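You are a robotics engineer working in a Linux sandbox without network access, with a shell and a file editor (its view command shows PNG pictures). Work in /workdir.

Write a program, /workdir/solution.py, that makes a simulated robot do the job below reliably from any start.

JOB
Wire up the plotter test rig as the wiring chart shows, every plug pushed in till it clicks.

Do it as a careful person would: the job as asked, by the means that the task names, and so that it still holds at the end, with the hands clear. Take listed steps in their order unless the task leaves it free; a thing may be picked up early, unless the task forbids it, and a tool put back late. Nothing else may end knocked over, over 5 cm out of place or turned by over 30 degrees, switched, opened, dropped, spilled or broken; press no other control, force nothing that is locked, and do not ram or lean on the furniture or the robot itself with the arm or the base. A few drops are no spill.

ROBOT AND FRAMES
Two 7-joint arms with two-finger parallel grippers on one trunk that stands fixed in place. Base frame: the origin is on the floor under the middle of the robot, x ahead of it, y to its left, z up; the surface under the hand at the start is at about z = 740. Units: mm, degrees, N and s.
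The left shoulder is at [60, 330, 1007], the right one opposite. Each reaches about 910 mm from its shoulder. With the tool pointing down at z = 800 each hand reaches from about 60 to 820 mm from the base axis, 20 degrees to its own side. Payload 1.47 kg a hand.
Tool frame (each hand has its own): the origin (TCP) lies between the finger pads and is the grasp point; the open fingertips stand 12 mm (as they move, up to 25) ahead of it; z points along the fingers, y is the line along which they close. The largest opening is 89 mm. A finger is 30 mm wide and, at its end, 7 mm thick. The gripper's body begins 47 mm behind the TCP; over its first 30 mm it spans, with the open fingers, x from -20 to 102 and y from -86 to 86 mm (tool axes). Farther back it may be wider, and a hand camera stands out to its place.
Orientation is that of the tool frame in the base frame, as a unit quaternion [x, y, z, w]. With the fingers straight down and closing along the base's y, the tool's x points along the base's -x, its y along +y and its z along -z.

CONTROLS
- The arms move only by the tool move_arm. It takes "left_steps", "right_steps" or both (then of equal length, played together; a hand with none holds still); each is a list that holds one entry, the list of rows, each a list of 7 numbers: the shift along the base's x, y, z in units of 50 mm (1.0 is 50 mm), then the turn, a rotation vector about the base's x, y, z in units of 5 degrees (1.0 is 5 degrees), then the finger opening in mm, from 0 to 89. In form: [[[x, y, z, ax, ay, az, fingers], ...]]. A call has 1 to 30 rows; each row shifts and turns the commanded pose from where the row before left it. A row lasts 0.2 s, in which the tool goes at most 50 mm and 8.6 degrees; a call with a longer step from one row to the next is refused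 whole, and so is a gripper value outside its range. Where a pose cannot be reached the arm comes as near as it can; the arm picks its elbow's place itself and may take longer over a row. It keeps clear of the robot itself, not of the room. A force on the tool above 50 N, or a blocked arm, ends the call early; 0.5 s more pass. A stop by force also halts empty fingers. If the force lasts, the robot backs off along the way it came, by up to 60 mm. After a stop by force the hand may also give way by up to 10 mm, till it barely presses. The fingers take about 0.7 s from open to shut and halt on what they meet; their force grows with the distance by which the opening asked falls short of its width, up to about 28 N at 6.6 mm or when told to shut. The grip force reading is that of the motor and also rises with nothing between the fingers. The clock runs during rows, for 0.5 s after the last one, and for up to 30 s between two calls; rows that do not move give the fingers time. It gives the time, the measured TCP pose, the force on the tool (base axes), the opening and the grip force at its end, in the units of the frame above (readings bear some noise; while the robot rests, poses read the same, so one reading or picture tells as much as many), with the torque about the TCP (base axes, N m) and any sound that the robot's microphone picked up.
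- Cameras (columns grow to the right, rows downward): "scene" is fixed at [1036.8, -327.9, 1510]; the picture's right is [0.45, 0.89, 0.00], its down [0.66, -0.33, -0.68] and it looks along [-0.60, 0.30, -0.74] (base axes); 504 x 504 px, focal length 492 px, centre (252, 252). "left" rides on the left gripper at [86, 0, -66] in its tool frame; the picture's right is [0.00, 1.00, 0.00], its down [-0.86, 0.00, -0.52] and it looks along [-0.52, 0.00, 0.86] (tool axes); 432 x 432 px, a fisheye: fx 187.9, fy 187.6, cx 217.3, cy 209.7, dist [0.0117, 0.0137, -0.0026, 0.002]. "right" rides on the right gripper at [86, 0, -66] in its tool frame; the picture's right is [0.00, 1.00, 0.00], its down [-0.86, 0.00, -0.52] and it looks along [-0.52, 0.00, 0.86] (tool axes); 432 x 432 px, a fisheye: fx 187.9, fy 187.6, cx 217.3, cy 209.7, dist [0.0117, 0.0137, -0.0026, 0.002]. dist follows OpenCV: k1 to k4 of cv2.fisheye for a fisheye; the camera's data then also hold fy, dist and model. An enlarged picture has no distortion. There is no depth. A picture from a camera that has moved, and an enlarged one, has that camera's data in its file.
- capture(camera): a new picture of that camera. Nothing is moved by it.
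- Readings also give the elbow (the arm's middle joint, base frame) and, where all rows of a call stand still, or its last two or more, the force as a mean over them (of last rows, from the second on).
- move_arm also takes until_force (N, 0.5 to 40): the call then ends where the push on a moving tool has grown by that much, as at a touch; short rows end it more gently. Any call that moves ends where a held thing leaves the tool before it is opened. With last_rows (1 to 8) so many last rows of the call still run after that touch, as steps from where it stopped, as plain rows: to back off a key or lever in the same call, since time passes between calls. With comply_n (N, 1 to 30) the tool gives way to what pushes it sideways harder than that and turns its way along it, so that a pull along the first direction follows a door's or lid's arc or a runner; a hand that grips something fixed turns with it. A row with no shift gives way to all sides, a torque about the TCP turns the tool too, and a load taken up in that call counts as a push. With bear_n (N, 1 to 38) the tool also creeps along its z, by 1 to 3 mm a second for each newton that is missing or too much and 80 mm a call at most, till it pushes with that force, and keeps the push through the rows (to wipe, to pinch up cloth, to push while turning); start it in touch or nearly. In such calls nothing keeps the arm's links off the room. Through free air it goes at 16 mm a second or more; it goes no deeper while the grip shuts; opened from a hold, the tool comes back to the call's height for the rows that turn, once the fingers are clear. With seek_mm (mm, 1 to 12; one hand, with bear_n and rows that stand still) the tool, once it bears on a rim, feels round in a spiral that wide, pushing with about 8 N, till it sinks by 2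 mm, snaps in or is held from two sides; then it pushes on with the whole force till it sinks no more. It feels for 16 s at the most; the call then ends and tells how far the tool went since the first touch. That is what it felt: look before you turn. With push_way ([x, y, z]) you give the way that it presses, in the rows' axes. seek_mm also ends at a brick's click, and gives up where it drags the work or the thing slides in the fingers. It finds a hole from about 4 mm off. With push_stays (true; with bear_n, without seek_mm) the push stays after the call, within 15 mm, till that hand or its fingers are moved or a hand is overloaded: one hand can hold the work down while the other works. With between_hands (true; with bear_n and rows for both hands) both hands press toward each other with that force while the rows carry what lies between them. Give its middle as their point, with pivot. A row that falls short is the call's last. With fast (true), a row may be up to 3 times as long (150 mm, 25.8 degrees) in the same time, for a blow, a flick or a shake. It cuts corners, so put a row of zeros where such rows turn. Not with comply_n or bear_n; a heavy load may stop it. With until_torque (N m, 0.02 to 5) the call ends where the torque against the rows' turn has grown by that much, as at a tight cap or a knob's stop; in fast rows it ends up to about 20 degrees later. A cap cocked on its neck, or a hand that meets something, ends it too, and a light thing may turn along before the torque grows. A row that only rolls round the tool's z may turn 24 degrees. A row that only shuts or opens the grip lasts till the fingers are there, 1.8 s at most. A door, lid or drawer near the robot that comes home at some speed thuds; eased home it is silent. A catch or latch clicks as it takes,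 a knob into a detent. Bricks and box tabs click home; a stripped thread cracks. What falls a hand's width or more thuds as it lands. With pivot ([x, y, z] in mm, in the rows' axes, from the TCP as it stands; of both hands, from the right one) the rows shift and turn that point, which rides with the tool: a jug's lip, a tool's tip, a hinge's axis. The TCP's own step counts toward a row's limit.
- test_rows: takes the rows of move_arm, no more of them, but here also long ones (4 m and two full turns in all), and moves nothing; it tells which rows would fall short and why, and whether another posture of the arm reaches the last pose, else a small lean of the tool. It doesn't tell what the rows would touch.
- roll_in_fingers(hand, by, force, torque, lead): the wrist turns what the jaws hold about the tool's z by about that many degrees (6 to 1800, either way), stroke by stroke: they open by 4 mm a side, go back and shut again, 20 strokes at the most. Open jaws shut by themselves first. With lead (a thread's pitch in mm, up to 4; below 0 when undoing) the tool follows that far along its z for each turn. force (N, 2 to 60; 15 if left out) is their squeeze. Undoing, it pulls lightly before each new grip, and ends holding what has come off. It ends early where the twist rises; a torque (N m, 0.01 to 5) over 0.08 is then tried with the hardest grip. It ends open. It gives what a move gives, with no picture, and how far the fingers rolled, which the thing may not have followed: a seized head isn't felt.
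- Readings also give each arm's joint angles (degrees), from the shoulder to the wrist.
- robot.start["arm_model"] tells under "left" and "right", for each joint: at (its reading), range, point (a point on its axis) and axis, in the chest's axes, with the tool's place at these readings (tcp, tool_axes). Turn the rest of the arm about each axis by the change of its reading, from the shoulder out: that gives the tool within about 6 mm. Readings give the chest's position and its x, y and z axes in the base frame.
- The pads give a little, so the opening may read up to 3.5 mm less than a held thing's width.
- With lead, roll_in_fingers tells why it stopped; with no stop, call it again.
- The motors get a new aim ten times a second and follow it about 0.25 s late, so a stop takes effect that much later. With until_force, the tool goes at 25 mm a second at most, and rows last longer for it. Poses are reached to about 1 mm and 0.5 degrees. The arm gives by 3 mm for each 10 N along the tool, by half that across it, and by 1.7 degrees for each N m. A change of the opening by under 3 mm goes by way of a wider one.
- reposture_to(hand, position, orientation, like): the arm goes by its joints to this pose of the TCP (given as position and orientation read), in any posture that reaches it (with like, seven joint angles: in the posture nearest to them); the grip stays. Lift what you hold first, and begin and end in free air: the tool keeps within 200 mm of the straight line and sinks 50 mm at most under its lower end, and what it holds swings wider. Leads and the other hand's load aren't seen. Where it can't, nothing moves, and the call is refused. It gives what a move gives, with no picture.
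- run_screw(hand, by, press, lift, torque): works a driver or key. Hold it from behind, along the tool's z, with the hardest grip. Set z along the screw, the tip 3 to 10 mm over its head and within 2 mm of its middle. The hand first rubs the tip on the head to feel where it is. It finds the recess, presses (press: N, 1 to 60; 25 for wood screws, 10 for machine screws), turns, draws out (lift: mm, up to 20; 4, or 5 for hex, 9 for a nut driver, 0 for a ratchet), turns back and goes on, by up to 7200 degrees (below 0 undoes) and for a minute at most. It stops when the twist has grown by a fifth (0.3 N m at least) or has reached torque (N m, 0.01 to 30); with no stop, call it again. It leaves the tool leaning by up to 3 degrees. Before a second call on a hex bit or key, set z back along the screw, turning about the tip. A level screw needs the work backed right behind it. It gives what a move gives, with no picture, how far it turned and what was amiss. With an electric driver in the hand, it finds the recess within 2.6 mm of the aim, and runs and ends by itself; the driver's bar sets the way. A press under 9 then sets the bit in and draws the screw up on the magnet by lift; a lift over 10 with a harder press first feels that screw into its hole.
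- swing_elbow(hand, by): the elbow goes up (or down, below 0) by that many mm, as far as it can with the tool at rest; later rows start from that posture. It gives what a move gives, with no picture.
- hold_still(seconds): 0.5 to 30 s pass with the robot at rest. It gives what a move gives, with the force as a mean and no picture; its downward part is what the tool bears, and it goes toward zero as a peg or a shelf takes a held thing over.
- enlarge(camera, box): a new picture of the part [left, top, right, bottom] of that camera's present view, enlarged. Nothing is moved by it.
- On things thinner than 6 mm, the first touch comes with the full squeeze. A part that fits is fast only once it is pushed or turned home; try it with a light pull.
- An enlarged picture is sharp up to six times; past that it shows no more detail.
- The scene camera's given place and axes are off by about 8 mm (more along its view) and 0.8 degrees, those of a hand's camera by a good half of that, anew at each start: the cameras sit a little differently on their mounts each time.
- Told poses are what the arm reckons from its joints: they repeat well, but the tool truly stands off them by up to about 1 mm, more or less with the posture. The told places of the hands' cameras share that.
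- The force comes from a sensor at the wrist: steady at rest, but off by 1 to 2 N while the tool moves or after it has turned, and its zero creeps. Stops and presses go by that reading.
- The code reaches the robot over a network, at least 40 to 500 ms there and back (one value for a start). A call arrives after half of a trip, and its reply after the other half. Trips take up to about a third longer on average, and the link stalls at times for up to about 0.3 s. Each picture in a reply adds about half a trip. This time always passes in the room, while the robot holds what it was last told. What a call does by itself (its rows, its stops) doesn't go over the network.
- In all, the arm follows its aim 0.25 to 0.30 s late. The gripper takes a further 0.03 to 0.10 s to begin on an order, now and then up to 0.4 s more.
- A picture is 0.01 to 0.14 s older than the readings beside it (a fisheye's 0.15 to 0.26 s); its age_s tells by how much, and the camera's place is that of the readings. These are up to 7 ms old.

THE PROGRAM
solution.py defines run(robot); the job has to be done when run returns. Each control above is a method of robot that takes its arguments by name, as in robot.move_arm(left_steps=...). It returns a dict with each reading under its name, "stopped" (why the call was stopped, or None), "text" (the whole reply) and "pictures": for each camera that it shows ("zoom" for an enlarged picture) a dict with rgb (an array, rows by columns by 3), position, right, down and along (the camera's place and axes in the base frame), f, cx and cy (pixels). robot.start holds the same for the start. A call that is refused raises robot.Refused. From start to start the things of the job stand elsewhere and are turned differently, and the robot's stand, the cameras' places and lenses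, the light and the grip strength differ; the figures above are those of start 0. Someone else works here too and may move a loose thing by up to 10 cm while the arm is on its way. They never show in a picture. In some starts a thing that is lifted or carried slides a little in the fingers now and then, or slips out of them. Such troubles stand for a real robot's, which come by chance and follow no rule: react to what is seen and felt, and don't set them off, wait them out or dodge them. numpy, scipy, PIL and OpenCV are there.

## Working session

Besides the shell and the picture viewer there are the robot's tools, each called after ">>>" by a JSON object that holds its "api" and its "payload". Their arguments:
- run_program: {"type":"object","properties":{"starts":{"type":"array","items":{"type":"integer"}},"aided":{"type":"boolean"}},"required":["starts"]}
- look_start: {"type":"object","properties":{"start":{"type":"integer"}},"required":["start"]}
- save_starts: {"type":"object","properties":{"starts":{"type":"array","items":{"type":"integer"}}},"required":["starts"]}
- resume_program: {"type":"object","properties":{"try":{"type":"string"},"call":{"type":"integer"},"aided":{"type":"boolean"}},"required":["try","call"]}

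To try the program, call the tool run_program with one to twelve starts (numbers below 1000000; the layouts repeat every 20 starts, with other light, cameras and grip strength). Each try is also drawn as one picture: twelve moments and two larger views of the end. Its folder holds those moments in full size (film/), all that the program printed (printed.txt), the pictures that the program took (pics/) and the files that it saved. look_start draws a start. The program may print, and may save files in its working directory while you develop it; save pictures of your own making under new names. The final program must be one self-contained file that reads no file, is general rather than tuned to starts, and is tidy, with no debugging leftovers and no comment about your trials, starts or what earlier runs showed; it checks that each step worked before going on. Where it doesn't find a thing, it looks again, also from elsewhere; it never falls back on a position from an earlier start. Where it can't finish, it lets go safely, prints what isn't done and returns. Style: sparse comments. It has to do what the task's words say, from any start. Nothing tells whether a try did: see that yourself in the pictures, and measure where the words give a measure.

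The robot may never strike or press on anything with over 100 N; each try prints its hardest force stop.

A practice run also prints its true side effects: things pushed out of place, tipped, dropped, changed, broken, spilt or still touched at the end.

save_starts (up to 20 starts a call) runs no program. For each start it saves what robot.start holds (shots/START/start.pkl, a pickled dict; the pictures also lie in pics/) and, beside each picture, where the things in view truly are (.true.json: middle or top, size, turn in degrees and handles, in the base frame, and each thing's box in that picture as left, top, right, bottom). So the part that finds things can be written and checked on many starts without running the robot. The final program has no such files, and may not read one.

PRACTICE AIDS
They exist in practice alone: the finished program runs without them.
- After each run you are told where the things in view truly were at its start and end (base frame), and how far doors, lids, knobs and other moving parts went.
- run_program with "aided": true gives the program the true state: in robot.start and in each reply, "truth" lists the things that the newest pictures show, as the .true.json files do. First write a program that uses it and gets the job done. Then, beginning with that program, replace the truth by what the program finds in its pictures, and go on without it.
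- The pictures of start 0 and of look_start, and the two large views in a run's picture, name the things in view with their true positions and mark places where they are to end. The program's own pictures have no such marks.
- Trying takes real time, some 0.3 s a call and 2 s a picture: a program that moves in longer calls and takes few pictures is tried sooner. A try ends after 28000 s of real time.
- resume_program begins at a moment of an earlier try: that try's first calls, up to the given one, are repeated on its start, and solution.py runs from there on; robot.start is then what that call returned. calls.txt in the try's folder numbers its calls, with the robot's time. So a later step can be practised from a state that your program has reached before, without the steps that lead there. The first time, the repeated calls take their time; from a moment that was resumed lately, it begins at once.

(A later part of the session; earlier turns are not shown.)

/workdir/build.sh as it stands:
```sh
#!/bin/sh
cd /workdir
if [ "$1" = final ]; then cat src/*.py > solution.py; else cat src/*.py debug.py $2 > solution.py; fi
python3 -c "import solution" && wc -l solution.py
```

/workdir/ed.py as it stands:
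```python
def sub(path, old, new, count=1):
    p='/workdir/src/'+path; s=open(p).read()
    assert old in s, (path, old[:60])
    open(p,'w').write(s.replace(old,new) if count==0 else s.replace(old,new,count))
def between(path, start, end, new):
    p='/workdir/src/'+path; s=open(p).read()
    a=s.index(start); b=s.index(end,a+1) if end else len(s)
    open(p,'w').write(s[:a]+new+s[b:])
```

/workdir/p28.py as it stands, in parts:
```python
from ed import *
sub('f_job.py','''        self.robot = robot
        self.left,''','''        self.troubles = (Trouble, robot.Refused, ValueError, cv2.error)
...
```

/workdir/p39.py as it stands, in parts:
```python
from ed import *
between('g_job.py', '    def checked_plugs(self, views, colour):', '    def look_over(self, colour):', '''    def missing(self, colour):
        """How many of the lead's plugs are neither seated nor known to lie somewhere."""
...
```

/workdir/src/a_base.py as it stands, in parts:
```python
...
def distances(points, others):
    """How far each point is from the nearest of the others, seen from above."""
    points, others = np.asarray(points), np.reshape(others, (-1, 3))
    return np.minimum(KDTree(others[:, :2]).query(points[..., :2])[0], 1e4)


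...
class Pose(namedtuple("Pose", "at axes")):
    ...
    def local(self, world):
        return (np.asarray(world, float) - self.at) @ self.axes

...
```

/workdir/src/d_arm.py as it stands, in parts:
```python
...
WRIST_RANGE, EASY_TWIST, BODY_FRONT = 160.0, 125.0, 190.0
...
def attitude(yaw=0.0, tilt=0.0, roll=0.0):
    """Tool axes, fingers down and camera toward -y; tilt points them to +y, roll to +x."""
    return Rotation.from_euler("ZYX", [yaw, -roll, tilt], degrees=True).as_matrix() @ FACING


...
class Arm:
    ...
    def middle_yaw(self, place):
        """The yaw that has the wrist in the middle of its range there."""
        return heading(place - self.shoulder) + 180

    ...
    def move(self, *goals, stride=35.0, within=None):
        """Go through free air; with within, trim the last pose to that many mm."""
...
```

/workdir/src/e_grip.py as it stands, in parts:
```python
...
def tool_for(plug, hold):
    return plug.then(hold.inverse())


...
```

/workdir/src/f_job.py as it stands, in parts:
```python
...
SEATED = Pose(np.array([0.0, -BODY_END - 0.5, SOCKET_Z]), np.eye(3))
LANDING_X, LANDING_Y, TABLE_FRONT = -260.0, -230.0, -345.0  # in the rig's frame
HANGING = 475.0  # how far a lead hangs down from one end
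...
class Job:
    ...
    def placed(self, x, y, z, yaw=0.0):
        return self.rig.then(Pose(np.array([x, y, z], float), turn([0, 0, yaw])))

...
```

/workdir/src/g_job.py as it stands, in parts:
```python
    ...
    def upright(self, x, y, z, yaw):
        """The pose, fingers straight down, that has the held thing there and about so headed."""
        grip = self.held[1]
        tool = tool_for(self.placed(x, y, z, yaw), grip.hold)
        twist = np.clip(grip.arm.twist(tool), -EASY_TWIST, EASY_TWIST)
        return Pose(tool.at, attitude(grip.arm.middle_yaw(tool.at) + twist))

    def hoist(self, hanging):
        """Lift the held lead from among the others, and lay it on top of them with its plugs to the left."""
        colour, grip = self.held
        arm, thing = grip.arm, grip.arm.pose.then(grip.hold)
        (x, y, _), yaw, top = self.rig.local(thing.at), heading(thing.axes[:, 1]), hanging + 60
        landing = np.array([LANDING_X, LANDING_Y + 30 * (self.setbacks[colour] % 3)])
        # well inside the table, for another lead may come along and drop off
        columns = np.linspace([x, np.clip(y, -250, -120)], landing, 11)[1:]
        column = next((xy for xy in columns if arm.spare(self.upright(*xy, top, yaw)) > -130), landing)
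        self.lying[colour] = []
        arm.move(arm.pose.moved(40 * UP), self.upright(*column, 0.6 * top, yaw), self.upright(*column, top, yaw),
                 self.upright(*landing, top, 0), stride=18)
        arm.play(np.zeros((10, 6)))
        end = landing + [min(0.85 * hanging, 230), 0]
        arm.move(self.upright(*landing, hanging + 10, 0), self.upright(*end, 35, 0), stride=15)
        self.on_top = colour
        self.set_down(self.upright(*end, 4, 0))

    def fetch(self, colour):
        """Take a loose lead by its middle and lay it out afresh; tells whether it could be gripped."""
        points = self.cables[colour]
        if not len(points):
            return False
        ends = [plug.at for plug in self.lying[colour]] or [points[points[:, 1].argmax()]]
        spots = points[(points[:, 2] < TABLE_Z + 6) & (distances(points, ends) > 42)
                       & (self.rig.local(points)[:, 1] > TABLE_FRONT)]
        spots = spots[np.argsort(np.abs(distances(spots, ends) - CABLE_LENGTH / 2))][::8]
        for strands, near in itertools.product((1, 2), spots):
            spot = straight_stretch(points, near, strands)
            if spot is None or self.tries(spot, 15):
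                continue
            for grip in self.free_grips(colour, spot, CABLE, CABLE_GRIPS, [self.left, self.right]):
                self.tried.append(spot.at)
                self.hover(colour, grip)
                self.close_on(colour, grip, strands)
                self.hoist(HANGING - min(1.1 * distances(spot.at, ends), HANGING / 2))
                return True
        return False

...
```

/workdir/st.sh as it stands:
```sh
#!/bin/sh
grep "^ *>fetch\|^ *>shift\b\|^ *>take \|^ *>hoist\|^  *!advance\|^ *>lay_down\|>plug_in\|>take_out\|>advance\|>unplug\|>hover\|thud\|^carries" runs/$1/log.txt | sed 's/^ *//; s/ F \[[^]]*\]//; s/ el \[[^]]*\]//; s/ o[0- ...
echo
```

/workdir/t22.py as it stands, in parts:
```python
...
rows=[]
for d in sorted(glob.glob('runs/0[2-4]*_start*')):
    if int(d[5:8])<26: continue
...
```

```bash
cd /workdir && cp -r src old/src_048 && python3 - <<'E'
from ed import sub
sub('f_job.py','LANDING_X, LANDING_Y, TABLE_FRONT = -260.0, -230.0, -345.0','LANDING_X, LANDING_Y, TABLE_FRONT = -280.0, -200.0, -345.0')
sub('g_job.py','''        """The pose, fingers straight down, that has the held thing there and about so headed."""
        grip = self.held[1]
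        tool = tool_for(self.placed(x, y, z, yaw), grip.hold)
        twist = np.clip(grip.arm.twist(tool), -EASY_TWIST, EASY_TWIST)
        return Pose(tool.at, attitude(grip.arm.middle_yaw(tool.at) + twist))

    def hoist(self, hanging):
        """Lift the held lead from among the others, and lay it on top of them with its plugs to the left."""
''','''        """The pose, fingers straight down, that has the held thing there and about so headed."""
        grip, place = self.held[1], self.placed(x, y, z, yaw)
        tool = tool_for(place, grip.hold)
        at = np.array([*place.at[:2], tool.at[2]])
        twist = np.clip(grip.arm.twist(Pose(at, tool.axes)), -EASY_TWIST, EASY_TWIST)
        return Pose(at, attitude(grip.arm.middle_yaw(at) + twist))

    def hoist(self, hanging, aside):
        """Lift the held lead from among the others, and lay it on top of them with its plugs to the left.

        It keeps its bend and tends to the side where its plugs lay, which is allowed for:
        a plug that goes over the table's edge pulls the whole lead down.
        """
''')
sub('g_job.py','''        landing = np.array([LANDING_X, LANDING_Y + 30 * (self.setbacks[colour] % 3)])
''','''        varied = (0, 20, -15)[self.setbacks[colour] % 3]
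        landing = np.array([LANDING_X, LANDING_Y + varied - np.clip(aside / 6, -25, 25)])
''')
sub('g_job.py','''        end = landing + [min(0.85 * hanging, 230), 0]
        arm.move(self.upright(*landing, hanging + 10, 0), self.upright(*end, 35, 0), stride=15)
''','''        end = landing + [min(0.85 * hanging, 230) + 35, 0]
        arm.move(self.upright(*end, 35, 0), stride=15)
''')
sub('g_job.py','''                self.hoist(HANGING - min(1.1 * distances(spot.at, ends), HANGING / 2))
''','''                hanging = HANGING - min(1.1 * distances(spot.at, ends), HANGING / 2)
                self.hoist(hanging, spot.local(ends)[:, 1].mean())
''')
E
diff -r old/src_048 src; ./build.sh dev
```

```text
diff -r old/src_048/f_job.py src/f_job.py
11c11
< LANDING_X, LANDING_Y, TABLE_FRONT = -260.0, -230.0, -345.0  # in the rig's frame
---
> LANDING_X, LANDING_Y, TABLE_FRONT = -280.0, -200.0, -345.0  # in the rig's frame
diff -r old/src_048/g_job.py src/g_job.py
239,242c239,243
<         grip = self.held[1]
<         tool = tool_for(self.placed(x, y, z, yaw), grip.hold)
<         twist = np.clip(grip.arm.twist(tool), -EASY_TWIST, EASY_TWIST)
<         return Pose(tool.at, attitude(grip.arm.middle_yaw(tool.at) + twist))
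---
>         grip, place = self.held[1], self.placed(x, y, z, yaw)
>         tool = tool_for(place, grip.hold)
>         at = np.array([*place.at[:2], tool.at[2]])
>         twist = np.clip(grip.arm.twist(Pose(at, tool.axes)), -EASY_TWIST, EASY_TWIST)
>         return Pose(at, attitude(grip.arm.middle_yaw(at) + twist))
244,245c245,250
<     def hoist(self, hanging):
<         """Lift the held lead from among the others, and lay it on top of them with its plugs to the left."""
---
>     def hoist(self, hanging, aside):
>         """Lift the held lead from among the others, and lay it on top of them with its plugs to the left.
> 
>         It keeps its bend and tends to the side where its plugs lay, which is allowed for:
>         a plug that goes over the table's edge pulls the whole lead down.
>         """
249c254,255
<         landing = np.array([LANDING_X, LANDING_Y + 30 * (self.setbacks[colour] % 3)])
---
>         varied = (0, 20, -15)[self.setbacks[colour] % 3]
>         landing = np.array([LANDING_X, LANDING_Y + varied - np.clip(aside / 6, -25, 25)])
257,258c263,264
<         end = landing + [min(0.85 * hanging, 230), 0]
<         arm.move(self.upright(*landing, hanging + 10, 0), self.upright(*end, 35, 0), stride=15)
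---
>         end = landing + [min(0.85 * hanging, 230) + 35, 0]
>         arm.move(self.upright(*end, 35, 0), stride=15)
279c285,286
<                 self.hoist(HANGING - min(1.1 * distances(spot.at, ends), HANGING / 2))
---
>                 hanging = HANGING - min(1.1 * distances(spot.at, ends), HANGING / 2)
>                 self.hoist(hanging, spot.local(ends)[:, 1].mean())
1606 solution.py
```

>>> {"api": "run_program", "payload": {"starts": [340,342,360,362,349,341,344,345,347,348]}}

```text
start 340: the program ran to its end; ended at 511 s after 433 calls; force stops 0; side effects: none; picture: runs/056_start340/film.png
truly, at the start (base frame, mm): yellow lead middle [631.0, -58.0, 743.0]; yellow plug middle [556.0, 48.0, 746.0], turned 20.0 degrees; yellow plug middle [618.0, 71.0, 746.0], turned 20.0 degrees; blue lead middle [438.0, -178.0, 742.0]; blue plug middle [396.0, -56.0, 746.0], turned 5.0 degrees; blue plug middle [462.0, -51.0, 746.0], turned 5.0 degrees; red lead middle [753.0, -175.0, 743.0]; red plug middle [729.0, -47.0, 746.0], turned -4.0 degrees; red plug middle [795.0, -52.0, 746.0], turned -4.0 degrees; green lead middle [424.0, -61.0, 744.0]; green plug middle [431.0, 69.0, 746.0], turned -22.0 degrees; green plug middle [492.0, 44.0, 746.0], turned -22.0 degrees; wiring chart middle [547.0, 295.0, 873.0], turned 1.0 degrees
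truly, at the end (base frame, mm): yellow lead middle [448.0, -22.0, 759.0]; yellow plug middle [400.0, 101.0, 779.0], turned 0.0 degrees; yellow plug middle [485.0, 101.0, 778.0], turned 0.0 degrees; blue lead middle [655.0, -9.0, 757.0]; blue plug middle [525.0, 101.0, 778.0], turned 1.0 degrees; blue plug middle [780.0, 101.0, 778.0], turned -1.0 degrees; red lead middle [434.0, -9.0, 757.0]; red plug middle [310.0, 101.0, 778.0], turned 1.0 degrees; red plug middle [565.0, 101.0, 778.0], turned -1.0 degrees; green lead middle [653.0, -21.0, 759.0]; green plug middle [605.0, 101.0, 779.0], turned -1.0 degrees; green plug middle [690.0, 101.0, 778.0], turned -1.0 degrees; wiring chart middle [547.0, 295.0, 873.0], turned 1.0 degrees
seated [0, 1, 2, 3, 4, 5, 6, 7] t 510

start 342: the program ran to its end; ended at 644 s after 444 calls; force stops 0; side effects: none; picture: runs/056_start342/film.png
truly, at the start (base frame, mm): yellow lead middle [548.0, -58.0, 743.0]; yellow plug middle [576.0, 69.0, 746.0], turned -26.0 degrees; yellow plug middle [634.0, 38.0, 746.0], turned -26.0 degrees; blue lead middle [357.0, -50.0, 743.0]; blue plug middle [334.0, 77.0, 746.0], turned -4.0 degrees; blue plug middle [399.0, 72.0, 746.0], turned -4.0 degrees; red lead middle [708.0, -98.0, 743.0]; red plug middle [693.0, 31.0, 746.0], turned -8.0 degrees; red plug middle [759.0, 21.0, 746.0], turned -8.0 degrees; green lead middle [507.0, -61.0, 745.0]; green plug middle [458.0, 52.0, 746.0], turned 9.0 degrees; green plug middle [514.0, 72.0, 747.0], turned 9.0 degrees; wiring chart middle [507.0, 298.0, 873.0], turned 0.0 degrees; contour slice middle [987.0, -119.0, 745.0], turned 0.0 degrees
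truly, at the end (base frame, mm): yellow lead middle [447.0, -22.0, 758.0]; yellow plug middle [400.0, 101.0, 778.0], turned -1.0 degrees; yellow plug middle [485.0, 101.0, 779.0], turned 0.0 degrees; blue lead middle [651.0, -9.0, 757.0]; blue plug middle [525.0, 101.0, 778.0], turned 1.0 degrees; blue plug middle [780.0, 101.0, 778.0], turned -2.0 degrees; red lead middle [438.0, -9.0, 759.0]; red plug middle [310.0, 101.0, 779.0], turned 1.0 degrees; red plug middle [565.0, 101.0, 778.0], turned -1.0 degrees; green lead middle [639.0, -22.0, 761.0]; green plug middle [605.0, 101.0, 779.0], turned 0.0 degrees; green plug middle [690.0, 101.0, 778.0], turned -1.0 degrees; wiring chart middle [507.0, 298.0, 873.0], turned 0.0 degrees
seated [0, 1, 2, 3, 4, 5, 6, 7] t 644

start 360: the program ran to its end; ended at 615 s after 460 calls; force stops 0; side effects: none; picture: runs/056_start360/film.png
truly, at the start (base frame, mm): yellow lead middle [631.0, -58.0, 743.0]; yellow plug middle [556.0, 48.0, 746.0], turned 20.0 degrees; yellow plug middle [618.0, 71.0, 746.0], turned 20.0 degrees; blue lead middle [438.0, -178.0, 742.0]; blue plug middle [396.0, -56.0, 746.0], turned 5.0 degrees; blue plug middle [462.0, -51.0, 746.0], turned 5.0 degrees; red lead middle [753.0, -175.0, 743.0]; red plug middle [729.0, -47.0, 746.0], turned -4.0 degrees; red plug middle [795.0, -52.0, 746.0], turned -4.0 degrees; green lead middle [424.0, -61.0, 744.0]; green plug middle [431.0, 69.0, 746.0], turned -22.0 degrees; green plug middle [492.0, 44.0, 746.0], turned -22.0 degrees; wiring chart middle [547.0, 295.0, 873.0], turned 1.0 degrees
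truly, at the end (base frame, mm): yellow lead middle [448.0, -22.0, 759.0]; yellow plug middle [400.0, 101.0, 778.0], turned 0.0 degrees; yellow plug middle [485.0, 101.0, 778.0], turned 0.0 degrees; blue lead middle [653.0, -10.0, 757.0]; blue plug middle [525.0, 101.0, 778.0], turned 1.0 degrees; blue plug middle [779.0, 100.0, 778.0], turned -3.0 degrees; red lead middle [436.0, -9.0, 759.0]; red plug middle [311.0, 101.0, 779.0], turned 1.0 degrees; red plug middle [565.0, 101.0, 778.0], turned -1.0 degrees; green lead middle [652.0, -21.0, 759.0]; green plug middle [605.0, 101.0, 778.0], turned -1.0 degrees; green plug middle [690.0, 101.0, 778.0], turned -1.0 degrees; wiring chart middle [547.0, 295.0, 873.0], turned 1.0 degrees
Trying again: the plug has slid too far in the fingers.
seated [0, 1, 2, 3, 4, 5, 6, 7] t 615

start 362: the program ran to its end; ended at 587 s after 433 calls; force stops 0; side effects: none; picture: runs/056_start362/film.png
truly, at the start (base frame, mm): yellow lead middle [548.0, -58.0, 743.0]; yellow plug middle [576.0, 69.0, 746.0], turned -26.0 degrees; yellow plug middle [634.0, 38.0, 746.0], turned -26.0 degrees; blue lead middle [357.0, -50.0, 743.0]; blue plug middle [334.0, 77.0, 746.0], turned -4.0 degrees; blue plug middle [399.0, 72.0, 746.0], turned -4.0 degrees; red lead middle [708.0, -98.0, 743.0]; red plug middle [693.0, 31.0, 746.0], turned -8.0 degrees; red plug middle [759.0, 21.0, 746.0], turned -8.0 degrees; green lead middle [507.0, -61.0, 745.0]; green plug middle [458.0, 52.0, 746.0], turned 9.0 degrees; green plug middle [514.0, 72.0, 747.0], turned 9.0 degrees; wiring chart middle [506.0, 298.0, 873.0], turned 0.0 degrees
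truly, at the end (base frame, mm): yellow lead middle [448.0, -22.0, 759.0]; yellow plug middle [400.0, 101.0, 779.0], turned 0.0 degrees; yellow plug middle [485.0, 101.0, 778.0], turned -1.0 degrees; blue lead middle [651.0, -9.0, 757.0]; blue plug middle [525.0, 101.0, 778.0], turned 1.0 degrees; blue plug middle [779.0, 101.0, 778.0], turned -2.0 degrees; red lead middle [437.0, -9.0, 759.0]; red plug middle [310.0, 101.0, 779.0], turned 1.0 degrees; red plug middle [564.0, 101.0, 778.0], turned -2.0 degrees; green lead middle [638.0, -22.0, 761.0]; green plug middle [605.0, 101.0, 778.0], turned 0.0 degrees; green plug middle [690.0, 101.0, 779.0], turned -2.0 degrees; wiring chart middle [506.0, 298.0, 873.0], turned 0.0 degrees
seated [0, 1, 2, 3, 4, 5, 6, 7] t 587

start 349: the program ran to its end; ended at 693 s after 467 calls; force stops 0; side effects: none; picture: runs/056_start349/film.png
truly, at the start (base frame, mm): yellow lead middle [752.0, 11.0, 744.0]; yellow plug middle [654.0, 95.0, 746.0], turned 35.0 degrees; yellow plug middle [708.0, 133.0, 746.0], turned 35.0 degrees; blue lead middle [407.0, -89.0, 742.0]; blue plug middle [376.0, 37.0, 746.0], turned -1.0 degrees; blue plug middle [442.0, 36.0, 746.0], turned -1.0 degrees; red lead middle [773.0, -35.0, 744.0]; red plug middle [799.0, 93.0, 747.0], turned -26.0 degrees; red plug middle [858.0, 62.0, 746.0], turned -27.0 degrees; green lead middle [532.0, -19.0, 743.0]; green plug middle [539.0, 110.0, 746.0], turned -18.0 degrees; green plug middle [602.0, 90.0, 746.0], turned -18.0 degrees; wiring chart middle [593.0, 393.0, 873.0], turned 1.0 degrees
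truly, at the end (base frame, mm): yellow lead middle [498.0, 78.0, 759.0]; yellow plug middle [450.0, 201.0, 779.0], turned 0.0 degrees; yellow plug middle [535.0, 201.0, 778.0], turned 0.0 degrees; blue lead middle [701.0, 91.0, 757.0]; blue plug middle [575.0, 201.0, 778.0], turned 1.0 degrees; blue plug middle [829.0, 201.0, 778.0], turned -2.0 degrees; red lead middle [487.0, 91.0, 759.0]; red plug middle [360.0, 201.0, 779.0], turned 1.0 degrees; red plug middle [615.0, 201.0, 778.0], turned -1.0 degrees; green lead middle [689.0, 79.0, 759.0]; green plug middle [655.0, 201.0, 778.0], turned 0.0 degrees; green plug middle [740.0, 201.0, 778.0], turned -1.0 degrees
seated [0, 1, 2, 3, 4, 5, 6, 7] t 693

start 341: the program ran to its end; ended at 505 s after 431 calls; force stops 0; side effects: none; picture: runs/056_start341/film.png
truly, at the start (base frame, mm): yellow lead middle [554.0, -69.0, 743.0]; yellow plug middle [552.0, 61.0, 746.0], turned -13.0 degrees; yellow plug middle [616.0, 46.0, 746.0], turned -13.0 degrees; blue lead middle [292.0, -105.0, 744.0]; blue plug middle [262.0, 21.0, 746.0], turned -1.0 degrees; blue plug middle [327.0, 20.0, 746.0], turned -2.0 degrees; red lead middle [748.0, -53.0, 743.0]; red plug middle [671.0, 51.0, 746.0], turned 22.0 degrees; red plug middle [732.0, 76.0, 746.0], turned 22.0 degrees; green lead middle [369.0, -87.0, 743.0]; green plug middle [393.0, 40.0, 746.0], turned -26.0 degrees; green plug middle [453.0, 12.0, 746.0], turned -26.0 degrees; wiring chart middle [475.0, 295.0, 873.0], turned -1.0 degrees
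truly, at the end (base frame, mm): yellow lead middle [447.0, -22.0, 759.0]; yellow plug middle [400.0, 101.0, 779.0], turned 0.0 degrees; yellow plug middle [485.0, 101.0, 778.0], turned 0.0 degrees; blue lead middle [651.0, -9.0, 757.0]; blue plug middle [525.0, 101.0, 779.0], turned 1.0 degrees; blue plug middle [780.0, 101.0, 778.0], turned 0.0 degrees; red lead middle [437.0, -9.0, 759.0]; red plug middle [310.0, 101.0, 779.0], turned 1.0 degrees; red plug middle [565.0, 101.0, 778.0], turned -1.0 degrees; green lead middle [646.0, -22.0, 759.0]; green plug middle [605.0, 101.0, 778.0], turned 0.0 degrees; green plug middle [690.0, 101.0, 778.0], turned 0.0 degrees; wiring chart middle [475.0, 295.0, 873.0], turned -1.0 degrees
seated [0, 1, 2, 3, 4, 5, 6, 7] t 505

start 344: the program ran to its end; ended at 626 s after 449 calls; force stops 0; side effects: none; picture: runs/056_start344/film.png
truly, at the start (base frame, mm): yellow lead middle [666.0, -185.0, 744.0]; yellow plug middle [576.0, -94.0, 747.0], turned 28.0 degrees; yellow plug middle [632.0, -59.0, 747.0], turned 30.0 degrees; blue lead middle [286.0, -174.0, 743.0]; blue plug middle [320.0, -49.0, 746.0], turned -30.0 degrees; blue plug middle [377.0, -82.0, 746.0], turned -30.0 degrees; red lead middle [662.0, -160.0, 744.0]; red plug middle [714.0, -41.0, 746.0], turned -39.0 degrees; red plug middle [767.0, -84.0, 746.0], turned -38.0 degrees; green lead middle [402.0, -136.0, 743.0]; green plug middle [437.0, -9.0, 746.0], turned -36.0 degrees; green plug middle [491.0, -48.0, 746.0], turned -36.0 degrees; wiring chart middle [530.0, 245.0, 873.0], turned 1.0 degrees
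truly, at the end (base frame, mm): yellow lead middle [445.0, -72.0, 759.0]; yellow plug middle [400.0, 51.0, 778.0], turned 0.0 degrees; yellow plug middle [485.0, 51.0, 779.0], turned 0.0 degrees; blue lead middle [650.0, -59.0, 757.0]; blue plug middle [525.0, 51.0, 778.0], turned 1.0 degrees; blue plug middle [779.0, 51.0, 778.0], turned -3.0 degrees; red lead middle [437.0, -59.0, 758.0]; red plug middle [310.0, 51.0, 779.0], turned 1.0 degrees; red plug middle [565.0, 51.0, 778.0], turned -1.0 degrees; green lead middle [657.0, -72.0, 759.0]; green plug middle [605.0, 51.0, 778.0], turned 0.0 degrees; green plug middle [690.0, 51.0, 778.0], turned -1.0 degrees; wiring chart middle [530.0, 245.0, 873.0], turned 1.0 degrees
truly, parts that move: hand granulator crank turns from 0 (shut) to 360 (open) degrees: 0 at the start, 0 to 0 on the way, 0 at the end
seated [0, 1, 2, 3, 4, 5, 6, 7] t 626

start 345: the program ran to its end; ended at 704 s after 521 calls; force stops 0; side effects: none; picture: runs/056_start345/film.png
truly, at the start (base frame, mm): yellow lead middle [690.0, -86.0, 743.0]; yellow plug middle [665.0, 41.0, 746.0], turned -4.0 degrees; yellow plug middle [730.0, 37.0, 746.0], turned -4.0 degrees; blue lead middle [291.0, -48.0, 742.0]; blue plug middle [314.0, 80.0, 746.0], turned -25.0 degrees; blue plug middle [374.0, 52.0, 746.0], turned -25.0 degrees; red lead middle [832.0, -87.0, 743.0]; red plug middle [812.0, 41.0, 746.0], turned -6.0 degrees; red plug middle [877.0, 35.0, 746.0], turned -6.0 degrees; green lead middle [465.0, -109.0, 743.0]; green plug middle [485.0, 19.0, 746.0], turned -24.0 degrees; green plug middle [546.0, -7.0, 746.0], turned -24.0 degrees; wiring chart middle [636.0, 289.0, 873.0], turned 1.0 degrees
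truly, at the end (base frame, mm): yellow lead middle [499.0, -22.0, 760.0]; yellow plug middle [450.0, 101.0, 779.0], turned 0.0 degrees; yellow plug middle [535.0, 101.0, 778.0], turned 0.0 degrees; blue lead middle [701.0, -9.0, 757.0]; blue plug middle [575.0, 101.0, 778.0], turned 1.0 degrees; blue plug middle [829.0, 101.0, 778.0], turned -1.0 degrees; red lead middle [487.0, -9.0, 758.0]; red plug middle [360.0, 101.0, 778.0], turned 1.0 degrees; red plug middle [615.0, 101.0, 778.0], turned -2.0 degrees; green lead middle [692.0, -21.0, 758.0]; green plug middle [655.0, 101.0, 778.0], turned -1.0 degrees; green plug middle [740.0, 101.0, 778.0], turned -1.0 degrees
seated [0, 1, 2, 3, 4, 5, 6, 7] t 704

start 347: the program ran to its end; ended at 550 s after 468 calls; force stops 0; side effects: none; picture: runs/056_start347/film.png
truly, at the start (base frame, mm): yellow lead middle [724.0, -92.0, 743.0]; yellow plug middle [643.0, 9.0, 746.0], turned 24.0 degrees; yellow plug middle [704.0, 36.0, 746.0], turned 24.0 degrees; blue lead middle [427.0, -97.0, 743.0]; blue plug middle [357.0, 12.0, 746.0], turned 18.0 degrees; blue plug middle [420.0, 32.0, 746.0], turned 18.0 degrees; red lead middle [826.0, -36.0, 743.0]; red plug middle [794.0, 89.0, 746.0], turned -1.0 degrees; red plug middle [860.0, 89.0, 746.0], turned -1.0 degrees; green lead middle [535.0, -149.0, 743.0]; green plug middle [507.0, -23.0, 746.0], turned -2.0 degrees; green plug middle [573.0, -25.0, 746.0], turned -2.0 degrees; wiring chart middle [611.0, 296.0, 873.0], turned 0.0 degrees
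truly, at the end (base frame, mm): yellow lead middle [497.0, -22.0, 759.0]; yellow plug middle [450.0, 101.0, 779.0], turned 0.0 degrees; yellow plug middle [535.0, 101.0, 778.0], turned 0.0 degrees; blue lead middle [703.0, -9.0, 758.0]; blue plug middle [576.0, 101.0, 778.0], turned 1.0 degrees; blue plug middle [830.0, 101.0, 778.0], turned -2.0 degrees; red lead middle [487.0, -9.0, 758.0]; red plug middle [360.0, 101.0, 778.0], turned 1.0 degrees; red plug middle [615.0, 101.0, 779.0], turned -1.0 degrees; green lead middle [695.0, -22.0, 758.0]; green plug middle [655.0, 101.0, 778.0], turned 0.0 degrees; green plug middle [740.0, 101.0, 778.0], turned -2.0 degrees; wiring chart middle [611.0, 296.0, 873.0], turned 0.0 degrees
seated [0, 1, 2, 3, 4, 5, 6, 7] t 550

start 348: the program ran to its end; ended at 761 s after 557 calls; force stops 0; side effects: none; picture: runs/056_start348/film.png
truly, at the start (base frame, mm): yellow lead middle [684.0, -98.0, 743.0]; yellow plug middle [656.0, 28.0, 746.0], turned -2.0 degrees; yellow plug middle [722.0, 26.0, 746.0], turned -2.0 degrees; blue lead middle [490.0, -223.0, 739.0]; blue plug middle [453.0, -100.0, 746.0], turned 2.0 degrees; blue plug middle [519.0, -97.0, 746.0], turned 2.0 degrees; red lead middle [771.0, -46.0, 743.0]; red plug middle [753.0, 88.0, 746.0], turned -20.0 degrees; red plug middle [815.0, 65.0, 746.0], turned -20.0 degrees; green lead middle [496.0, -37.0, 746.0]; green plug middle [500.0, 81.0, 746.0], turned -20.0 degrees; green plug middle [562.0, 58.0, 746.0], turned -20.0 degrees; wiring chart middle [613.0, 291.0, 873.0], turned 0.0 degrees
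truly, at the end (base frame, mm): yellow lead middle [497.0, -22.0, 760.0]; yellow plug middle [450.0, 101.0, 779.0], turned 0.0 degrees; yellow plug middle [535.0, 101.0, 778.0], turned 0.0 degrees; blue lead middle [706.0, -8.0, 758.0]; blue plug middle [575.0, 101.0, 778.0], turned 1.0 degrees; blue plug middle [829.0, 101.0, 778.0], turned -3.0 degrees; red lead middle [495.0, -8.0, 759.0]; red plug middle [360.0, 101.0, 778.0], turned 0.0 degrees; red plug middle [614.0, 101.0, 779.0], turned -3.0 degrees; green lead middle [699.0, -6.0, 761.0]; green plug middle [655.0, 101.0, 779.0], turned 0.0 degrees; green plug middle [739.0, 101.0, 778.0], turned -1.0 degrees; wiring chart middle [613.0, 291.0, 873.0], turned 0.0 degrees
Trying again: the plug has rolled in the fingers.
seated [0, 1, 2, 3, 4, 5, 6, 7] t 761
```

```bash
cd /workdir && sed -e "s/runs\/0\[2-4\]\*_start\*/runs\/056_start*/" t22.py > t25.py && python3 t25.py; grep -c ">hoist" runs/056_start*/log.txt | tr '\n' ' '; echo; grep -ih "thud\|left the tool" runs/056_start*/log.txt | cut -c1-200; for s in 345 348; do ./st.sh 056_start$s | cut -c1-150 | tail -45; echo; done
```

```text
33 33 [-270. -266. -261. -256. -252. -248. -242. -240. -223.] [-247. -244. -232. -170.  -88.]
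[-266. -260. -249. -218. -153. -127. -112.]
runs/056_start340/log.txt:3 runs/056_start341/log.txt:3 runs/056_start342/log.txt:3 runs/056_start344/log.txt:3 runs/056_start345/log.txt:5 runs/056_start347/log.txt:3 runs/056_start348/log.txt:4 runs/056_start349/log.txt:3 runs/056_start360/log.txt:3 runs/056_start362/log.txt:3 

 [blue] take (left [369 40 766] [-23 0. -0. ]) plug_in [1] unplug [1, 7] plug_in [7] 
 [blue] take (left [488 12 766] [70 0. -0. ]) plug_in [1] 
 [green] fetch (right [ 429 -175 764] [52 0. -0. ]) hoist [249.28, -20.69] c[2471, 428, 80] 
 [green] take (left [379 -38. 766] [91 0. -0. ]) plug_in [3] unplug [3, 6] plug_in [6] 
 [green] take (left [ 414 -120 766] [103 0. -0. ]) plug_in [3] 
 [red] fetch (right [ 814 -169. 768] [ 87 -20. -0. ]) hoist [241.51, 11.91] c[336, 0] 
 [red] take (left [352 -92. 766] [92 0. -0. ]) plug_in [2] 
 [red] take (left [ 370 -130 767] [89 5. -0. ]) plug_in [4] 
 [yellow] fetch (right [ 690 -172 764] [91 0. -0. ]) hoist [239.41, 13.76] c[754, 0] 
 [yellow] fetch (left [563 -80 764] [13 0. -0. ]) hoist [257.12, 35.14] c[0] 
 [yellow] fetch (left [ 567 -105 764] [-36 0. -0. ]) hoist [244.63, -81.30] c[0] 
 [yellow] take (left [355 -51 766] [94 0. -0. ]) plug_in [0] 
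 [yellow] take (left [ 389 -152 767] [98. 5. -0.]) plug_in [5] 



 [blue] fetch (right [ 533 -231 764] [185 0. -0. ]) hoist [326.49, 137.12] c[653, 0] 
 [blue] take (left [513 -5 766] [36 0. -0. ]) plug_in [1] unplug [1, 7] plug_in [7] !advance the plug has rolled in the fingers lay_down [] 
 [blue] take (left [618 39 771] [21 -5. -0. ]) plug_in [1] unplug [1, 7] plug_in [7] 
 [blue] take (left [ 482 -102 770] [98 0. -0. ]) plug_in [1] 
 [green] fetch (left [568 -94 764] [-81 0. -0. ]) hoist [281.26, -13.97] c[2293, 114] 
 [green] take (left [465 -54. 766] [96 0. -0. ]) plug_in [3] unplug [3, 6] plug_in [6] 
 [green] take (left [ 449 -107 766] [110 0. -0. ]) plug_in [3] 
 [red] fetch (right [ 765 -130. 766] [ 79 -10. -0. ]) hoist [253.00, -22.65] c[519, 17] 
 [red] take (left [369 -79 766] [75 0. -0. ]) plug_in [2] 
 [red] take (left [ 373 -113 767] [76 5. -0. ]) plug_in [4] 
 [yellow] fetch (right [ 691 -184 764] [102 0. -0. ]) hoist [240.27, 44.75] c[757, 0] 
 [yellow] take (left [368 -41 766] [88 0. -0. ]) plug_in [0] 
 [yellow] take (left [ 355 -130 767] [86 5. -0. ]) plug_in [5] 
```

```bash
cd /workdir && cp -r src old/src_056 && ./build.sh final && cp solution.py old/final_057.py && grep -c "_log\|development only" solution.py; awk 'length>120' solution.py | wc -l
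```

```text
1510 solution.py
0
0
```

>>> {"api": "run_program", "payload": {"starts": [410,411,412,413,414,415,416,417,418,419]}}

```text
start 410: the program ran to its end; ended at 857 s after 486 calls; force stops 0; side effects: none; picture: runs/057_start410/film.png
truly, at the start (base frame, mm): yellow lead middle [606.0, -91.0, 744.0]; yellow plug middle [577.0, 36.0, 746.0], turned 1.0 degrees; yellow plug middle [643.0, 32.0, 746.0], turned -3.0 degrees; blue lead middle [350.0, -63.0, 743.0]; blue plug middle [340.0, 67.0, 746.0], turned -10.0 degrees; blue plug middle [404.0, 54.0, 746.0], turned -11.0 degrees; red lead middle [700.0, -127.0, 744.0]; red plug middle [743.0, -13.0, 746.0], turned -39.0 degrees; red plug middle [803.0, -39.0, 746.0], turned -35.0 degrees; green lead middle [428.0, -64.0, 744.0]; green plug middle [457.0, 61.0, 746.0], turned -25.0 degrees; green plug middle [516.0, 32.0, 746.0], turned -27.0 degrees; wiring chart middle [559.0, 292.0, 873.0], turned 1.0 degrees
truly, at the end (base frame, mm): yellow lead middle [448.0, -22.0, 759.0]; yellow plug middle [400.0, 101.0, 779.0], turned 0.0 degrees; yellow plug middle [485.0, 101.0, 778.0], turned 0.0 degrees; blue lead middle [650.0, -10.0, 757.0]; blue plug middle [526.0, 101.0, 778.0], turned 2.0 degrees; blue plug middle [779.0, 101.0, 778.0], turned -4.0 degrees; red lead middle [436.0, -9.0, 759.0]; red plug middle [310.0, 101.0, 779.0], turned 1.0 degrees; red plug middle [565.0, 101.0, 778.0], turned -1.0 degrees; green lead middle [648.0, -22.0, 759.0]; green plug middle [605.0, 101.0, 779.0], turned -1.0 degrees; green plug middle [690.0, 101.0, 778.0], turned -1.0 degrees; wiring chart middle [559.0, 292.0, 873.0], turned 1.0 degrees
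truly, parts that move: hand granulator crank turns from 0 (shut) to 360 (open) degrees: 0 at the start, 0 to 0 on the way, 0 at the end

start 411: the program ran to its end; ended at 686 s after 448 calls; force stops 0; side effects: none; picture: runs/057_start411/film.png
truly, at the start (base frame, mm): yellow lead middle [589.0, -196.0, 743.0]; yellow plug middle [593.0, -76.0, 746.0], turned -20.0 degrees; yellow plug middle [661.0, -78.0, 746.0], turned -22.0 degrees; blue lead middle [393.0, -141.0, 743.0]; blue plug middle [333.0, -25.0, 746.0], turned 13.0 degrees; blue plug middle [398.0, -11.0, 746.0], turned 12.0 degrees; red lead middle [725.0, -111.0, 743.0]; red plug middle [659.0, 7.0, 746.0], turned 2.0 degrees; red plug middle [725.0, 9.0, 746.0], turned 2.0 degrees; green lead middle [499.0, -167.0, 744.0]; green plug middle [467.0, -33.0, 746.0], turned 1.0 degrees; green plug middle [533.0, -50.0, 746.0], turned 2.0 degrees; wiring chart middle [537.0, 240.0, 873.0], turned 0.0 degrees; contour slice middle [987.0, -169.0, 745.0], turned 0.0 degrees; contour slice middle [943.0, -84.0, 745.0], turned 180.0 degrees
truly, at the end (base frame, mm): yellow lead middle [448.0, -72.0, 760.0]; yellow plug middle [400.0, 51.0, 779.0], turned 0.0 degrees; yellow plug middle [485.0, 51.0, 778.0], turned 0.0 degrees; blue lead middle [650.0, -59.0, 757.0]; blue plug middle [525.0, 51.0, 778.0], turned 1.0 degrees; blue plug middle [779.0, 51.0, 778.0], turned -4.0 degrees; red lead middle [449.0, -58.0, 759.0]; red plug middle [310.0, 51.0, 779.0], turned 1.0 degrees; red plug middle [564.0, 51.0, 778.0], turned -2.0 degrees; green lead middle [639.0, -71.0, 759.0]; green plug middle [605.0, 51.0, 778.0], turned 0.0 degrees; green plug middle [689.0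, 51.0, 778.0], turned -2.0 degrees; wiring chart middle [537.0, 240.0, 873.0], turned 0.0 degrees

start 412: the program ran to its end; ended at 611 s after 446 calls; force stops 0; side effects: none; picture: runs/057_start412/film.png
truly, at the start (base frame, mm): yellow lead middle [730.0, -47.0, 743.0]; yellow plug middle [672.0, 56.0, 746.0], turned 30.0 degrees; yellow plug middle [729.0, 89.0, 746.0], turned 30.0 degrees; blue lead middle [386.0, -67.0, 743.0]; blue plug middle [380.0, 62.0, 746.0], turned -12.0 degrees; blue plug middle [445.0, 49.0, 746.0], turned -12.0 degrees; red lead middle [809.0, -136.0, 743.0]; red plug middle [784.0, -9.0, 746.0], turned -3.0 degrees; red plug middle [850.0, -13.0, 746.0], turned -3.0 degrees; green lead middle [538.0, -125.0, 743.0]; green plug middle [510.0, 1.0, 746.0], turned -2.0 degrees; green plug middle [576.0, -1.0, 746.0], turned -2.0 degrees; wiring chart middle [566.0, 287.0, 873.0], turned 0.0 degrees
truly, at the end (base frame, mm): yellow lead middle [468.0, -18.0, 760.0]; yellow plug middle [450.0, 101.0, 779.0], turned 0.0 degrees; yellow plug middle [535.0, 101.0, 779.0], turned 0.0 degrees; blue lead middle [703.0, -9.0, 757.0]; blue plug middle [575.0, 101.0, 778.0], turned 1.0 degrees; blue plug middle [830.0, 101.0, 778.0], turned -1.0 degrees; red lead middle [488.0, -9.0, 758.0]; red plug middle [360.0, 101.0, 779.0], turned 1.0 degrees; red plug middle [615.0, 101.0, 778.0], turned -1.0 degrees; green lead middle [697.0, -22.0, 758.0]; green plug middle [655.0, 101.0, 778.0], turned -1.0 degrees; green plug middle [740.0, 101.0, 778.0], turned -2.0 degrees; wiring chart middle [566.0, 287.0, 873.0], turned 0.0 degrees

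start 413: the program ran to its end; ended at 578 s after 455 calls; force stops 0; side effects: none; picture: runs/057_start413/film.png
truly, at the start (base frame, mm): yellow lead middle [672.0, -90.0, 743.0]; yellow plug middle [626.0, 31.0, 746.0], turned 6.0 degrees; yellow plug middle [692.0, 38.0, 746.0], turned 6.0 degrees; blue lead middle [421.0, -82.0, 743.0]; blue plug middle [391.0, 43.0, 746.0], turned -1.0 degrees; blue plug middle [457.0, 42.0, 746.0], turned -1.0 degrees; red lead middle [846.0, -99.0, 743.0]; red plug middle [794.0, 19.0, 746.0], turned 9.0 degrees; red plug middle [859.0, 30.0, 746.0], turned 9.0 degrees; green lead middle [555.0, -129.0, 743.0]; green plug middle [486.0, -19.0, 746.0], turned 17.0 degrees; green plug middle [549.0, 0.0, 746.0], turned 17.0 degrees; wiring chart middle [595.0, 292.0, 873.0], turned 0.0 degrees
truly, at the end (base frame, mm): yellow lead middle [498.0, -22.0, 760.0]; yellow plug middle [450.0, 101.0, 779.0], turned 0.0 degrees; yellow plug middle [535.0, 101.0, 778.0], turned 0.0 degrees; blue lead middle [703.0, -9.0, 757.0]; blue plug middle [575.0, 101.0, 778.0], turned 1.0 degrees; blue plug middle [830.0, 101.0, 778.0], turned 0.0 degrees; red lead middle [488.0, -10.0, 760.0]; red plug middle [361.0, 101.0, 779.0], turned 1.0 degrees; red plug middle [615.0, 101.0, 778.0], turned -1.0 degrees; green lead middle [696.0, -22.0, 758.0]; green plug middle [655.0, 101.0, 778.0], turned -1.0 degrees; green plug middle [740.0, 100.0, 778.0], turned 0.0 degrees; wiring chart middle [595.0, 292.0, 873.0], turned 0.0 degrees

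start 414: the program ran to its end; ended at 677 s after 475 calls; force stops 0; side effects: none; picture: runs/057_start414/film.png
truly, at the start (base frame, mm): yellow lead middle [578.0, -155.0, 744.0]; yellow plug middle [557.0, -23.0, 747.0], turned -4.0 degrees; yellow plug middle [632.0, -39.0, 747.0], turned -8.0 degrees; blue lead middle [389.0, -93.0, 744.0]; blue plug middle [308.0, 13.0, 747.0], turned 27.0 degrees; blue plug middle [369.0, 30.0, 747.0], turned 24.0 degrees; red lead middle [605.0, -70.0, 743.0]; red plug middle [627.0, 57.0, 746.0], turned -22.0 degrees; red plug middle [688.0, 31.0, 746.0], turned -23.0 degrees; green lead middle [402.0, -46.0, 744.0]; green plug middle [429.0, 80.0, 746.0], turned -26.0 degrees; green plug middle [489.0, 51.0, 746.0], turned -27.0 degrees; wiring chart middle [546.0, 291.0, 873.0], turned 0.0 degrees
truly, at the end (base frame, mm): yellow lead middle [442.0, -21.0, 760.0]; yellow plug middle [400.0, 101.0, 779.0], turned 0.0 degrees; yellow plug middle [485.0, 101.0, 778.0], turned 0.0 degrees; blue lead middle [652.0, -9.0, 757.0]; blue plug middle [525.0, 101.0, 778.0], turned 1.0 degrees; blue plug middle [779.0, 101.0, 778.0], turned -3.0 degrees; red lead middle [437.0, -9.0, 759.0]; red plug middle [310.0, 101.0, 778.0], turned 1.0 degrees; red plug middle [565.0, 101.0, 778.0], turned -1.0 degrees; green lead middle [640.0, -22.0, 760.0]; green plug middle [605.0, 101.0, 779.0], turned 0.0 degrees; green plug middle [690.0, 101.0, 779.0], turned -1.0 degrees; wiring chart middle [546.0, 291.0, 873.0], turned 0.0 degrees
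truly, parts that move: hand granulator crank turns from 0 (shut) to 360 (open) degrees: 0 at the start, 0 to 0 on the way, 0 at the end
Trying again: the plug has rolled in the fingers.

start 415: the program ran to its end; ended at 651 s after 435 calls; force stops 0; side effects: none; picture: runs/057_start415/film.png
truly, at the start (base frame, mm): yellow lead middle [603.0, -88.0, 743.0]; yellow plug middle [585.0, 40.0, 746.0], turned -7.0 degrees; yellow plug middle [651.0, 32.0, 746.0], turned -7.0 degrees; blue lead middle [367.0, -185.0, 742.0]; blue plug middle [318.0, -65.0, 746.0], turned 7.0 degrees; blue plug middle [384.0, -57.0, 746.0], turned 7.0 degrees; red lead middle [704.0, -164.0, 743.0]; red plug middle [700.0, -35.0, 746.0], turned -13.0 degrees; red plug middle [764.0, -49.0, 746.0], turned -13.0 degrees; green lead middle [393.0, -66.0, 744.0]; green plug middle [363.0, 59.0, 746.0], turned 1.0 degrees; green plug middle [429.0, 60.0, 746.0], turned 0.0 degrees; wiring chart middle [468.0, 301.0, 873.0], turned 1.0 degrees
truly, at the end (base frame, mm): yellow lead middle [448.0, -22.0, 760.0]; yellow plug middle [400.0, 101.0, 779.0], turned 0.0 degrees; yellow plug middle [485.0, 101.0, 778.0], turned -1.0 degrees; blue lead middle [651.0, -8.0, 758.0]; blue plug middle [525.0, 101.0, 778.0], turned 1.0 degrees; blue plug middle [780.0, 101.0, 778.0], turned 0.0 degrees; red lead middle [438.0, -9.0, 759.0]; red plug middle [310.0, 101.0, 779.0], turned 1.0 degrees; red plug middle [565.0, 101.0, 778.0], turned -1.0 degrees; green lead middle [644.0, -22.0, 759.0]; green plug middle [605.0, 101.0, 778.0], turned -1.0 degrees; green plug middle [690.0, 101.0, 779.0], turned -1.0 degrees; wiring chart middle [468.0, 301.0, 873.0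], turned 1.0 degrees
truly, parts that move: hand granulator crank turns from 0 (shut) to 360 (open) degrees: 0 at the start, 0 to 0 on the way, 0 at the end

start 416: the program ran to its end; ended at 554 s after 463 calls; force stops 0; side effects: none; picture: runs/057_start416/film.png
truly, at the start (base frame, mm): yellow lead middle [658.0, -76.0, 743.0]; yellow plug middle [644.0, 53.0, 746.0], turned -9.0 degrees; yellow plug middle [709.0, 43.0, 746.0], turned -9.0 degrees; blue lead middle [351.0, -79.0, 743.0]; blue plug middle [341.0, 50.0, 746.0], turned -10.0 degrees; blue plug middle [406.0, 39.0, 746.0], turned -10.0 degrees; red lead middle [832.0, -143.0, 743.0]; red plug middle [783.0, -23.0, 746.0], turned 8.0 degrees; red plug middle [848.0, -15.0, 746.0], turned 8.0 degrees; green lead middle [561.0, -139.0, 743.0]; green plug middle [513.0, -19.0, 746.0], turned 7.0 degrees; green plug middle [578.0, -11.0, 746.0], turned 7.0 degrees; wiring chart middle [604.0, 291.0, 873.0], turned -1.0 degrees
truly, at the end (base frame, mm): yellow lead middle [496.0, -22.0, 759.0]; yellow plug middle [450.0, 101.0, 778.0], turned -1.0 degrees; yellow plug middle [535.0, 101.0, 779.0], turned -1.0 degrees; blue lead middle [701.0, -9.0, 758.0]; blue plug middle [575.0, 101.0, 778.0], turned 1.0 degrees; blue plug middle [829.0, 101.0, 778.0], turned -3.0 degrees; red lead middle [487.0, -9.0, 759.0]; red plug middle [360.0, 101.0, 778.0], turned 1.0 degrees; red plug middle [615.0, 101.0, 779.0], turned -1.0 degrees; green lead middle [693.0, -22.0, 759.0]; green plug middle [655.0, 101.0, 778.0], turned 0.0 degrees; green plug middle [739.0, 101.0, 779.0], turned -2.0 degrees; wiring chart middle [604.0, 291.0, 873.0], turned -1.0 degrees

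start 417: the program ran to its end; ended at 767 s after 496 calls; force stops 0; side effects: none; picture: runs/057_start417/film.png
truly, at the start (base frame, mm): yellow lead middle [491.0, -211.0, 743.0]; yellow plug middle [475.0, -82.0, 747.0], turned -8.0 degrees; yellow plug middle [540.0, -91.0, 746.0], turned -8.0 degrees; blue lead middle [369.0, -164.0, 744.0]; blue plug middle [329.0, -27.0, 746.0], turned 4.0 degrees; blue plug middle [388.0, -53.0, 747.0], turned 13.0 degrees; red lead middle [759.0, -130.0, 743.0]; red plug middle [707.0, -11.0, 746.0], turned 9.0 degrees; red plug middle [772.0, -1.0, 746.0], turned 9.0 degrees; green lead middle [468.0, -102.0, 743.0]; green plug middle [469.0, 25.0, 746.0], turned -15.0 degrees; green plug middle [534.0, 11.0, 746.0], turned -16.0 degrees; wiring chart middle [536.0, 235.0, 873.0], turned 0.0 degrees
truly, at the end (base frame, mm): yellow lead middle [448.0, -71.0, 758.0]; yellow plug middle [400.0, 51.0, 779.0], turned 0.0 degrees; yellow plug middle [485.0, 51.0, 779.0], turned 0.0 degrees; blue lead middle [653.0, -59.0, 757.0]; blue plug middle [525.0, 51.0, 778.0], turned 1.0 degrees; blue plug middle [780.0, 51.0, 778.0], turned -1.0 degrees; red lead middle [436.0, -59.0, 759.0]; red plug middle [310.0, 51.0, 778.0], turned 1.0 degrees; red plug middle [565.0, 51.0, 778.0], turned -1.0 degrees; green lead middle [646.0, -72.0, 759.0]; green plug middle [605.0, 51.0, 778.0], turned 0.0 degrees; green plug middle [690.0, 51.0, 778.0], turned -2.0 degrees; wiring chart middle [536.0, 235.0, 873.0], turned 0.0 degrees
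truly, parts that move: hand granulator crank turns from 0 (shut) to 360 (open) degrees: 0 at the start, 0 to 0 on the way, 0 at the end

start 418: the program ran to its end; ended at 611 s after 486 calls; force stops 0; side effects: none; picture: runs/057_start418/film.png
truly, at the start (base frame, mm): yellow lead middle [733.0, -60.0, 743.0]; yellow plug middle [648.0, 38.0, 746.0], turned 25.0 degrees; yellow plug middle [707.0, 66.0, 746.0], turned 26.0 degrees; blue lead middle [466.0, -127.0, 744.0]; blue plug middle [377.0, -33.0, 746.0], turned 30.0 degrees; blue plug middle [435.0, -1.0, 746.0], turned 28.0 degrees; red lead middle [734.0, -139.0, 745.0]; red plug middle [777.0, -16.0, 747.0], turned -36.0 degrees; red plug middle [832.0, -55.0, 747.0], turned -34.0 degrees; green lead middle [560.0, -131.0, 743.0]; green plug middle [528.0, -8.0, 746.0], turned 0.0 degrees; green plug middle [594.0, -3.0, 746.0], turned -1.0 degrees; wiring chart middle [585.0, 286.0, 873.0], turned 0.0 degrees
truly, at the end (base frame, mm): yellow lead middle [498.0, -22.0, 759.0]; yellow plug middle [450.0, 101.0, 778.0], turned 0.0 degrees; yellow plug middle [535.0, 101.0, 778.0], turned 0.0 degrees; blue lead middle [703.0, -9.0, 757.0]; blue plug middle [576.0, 101.0, 778.0], turned 2.0 degrees; blue plug middle [829.0, 101.0, 778.0], turned -2.0 degrees; red lead middle [488.0, -9.0, 759.0]; red plug middle [360.0, 101.0, 779.0], turned 1.0 degrees; red plug middle [614.0, 101.0, 778.0], turned -2.0 degrees; green lead middle [695.0, -22.0, 759.0]; green plug middle [655.0, 101.0, 778.0], turned -1.0 degrees; green plug middle [739.0, 101.0, 778.0], turned -2.0 degrees; wiring chart middle [585.0, 286.0, 873.0], turned 0.0 degrees

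start 419: the program ran to its end; ended at 463 s after 409 calls; force stops 0; side effects: none; picture: runs/057_start419/film.png
truly, at the start (base frame, mm): yellow lead middle [689.0, -64.0, 743.0]; yellow plug middle [622.0, 36.0, 746.0], turned 32.0 degrees; yellow plug middle [678.0, 71.0, 746.0], turned 32.0 degrees; blue lead middle [348.0, -90.0, 743.0]; blue plug middle [282.0, 22.0, 746.0], turned 16.0 degrees; blue plug middle [345.0, 40.0, 746.0], turned 16.0 degrees; red lead middle [774.0, -155.0, 743.0]; red plug middle [746.0, -28.0, 746.0], turned -2.0 degrees; red plug middle [812.0, -31.0, 746.0], turned -2.0 degrees; green lead middle [476.0, -133.0, 743.0]; green plug middle [452.0, -5.0, 746.0], turned -4.0 degrees; green plug middle [518.0, -10.0, 746.0], turned -4.0 degrees; wiring chart middle [545.0, 292.0, 873.0], turned 0.0 degrees
truly, at the end (base frame, mm): yellow lead middle [423.0, -20.0, 760.0]; yellow plug middle [400.0, 101.0, 779.0], turned 0.0 degrees; yellow plug middle [485.0, 101.0, 778.0], turned 0.0 degrees; blue lead middle [652.0, -9.0, 758.0]; blue plug middle [525.0, 101.0, 778.0], turned 1.0 degrees; blue plug middle [779.0, 101.0, 778.0], turned -2.0 degrees; red lead middle [438.0, -8.0, 756.0]; red plug middle [310.0, 101.0, 778.0], turned 0.0 degrees; red plug middle [564.0, 101.0, 778.0], turned -2.0 degrees; green lead middle [647.0, -22.0, 759.0]; green plug middle [605.0, 101.0, 778.0], turned 0.0 degrees; green plug middle [690.0, 101.0, 778.0], turned -1.0 degrees; wiring chart middle [545.0, 292.0, 873.0], turned 0.0 degrees
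```

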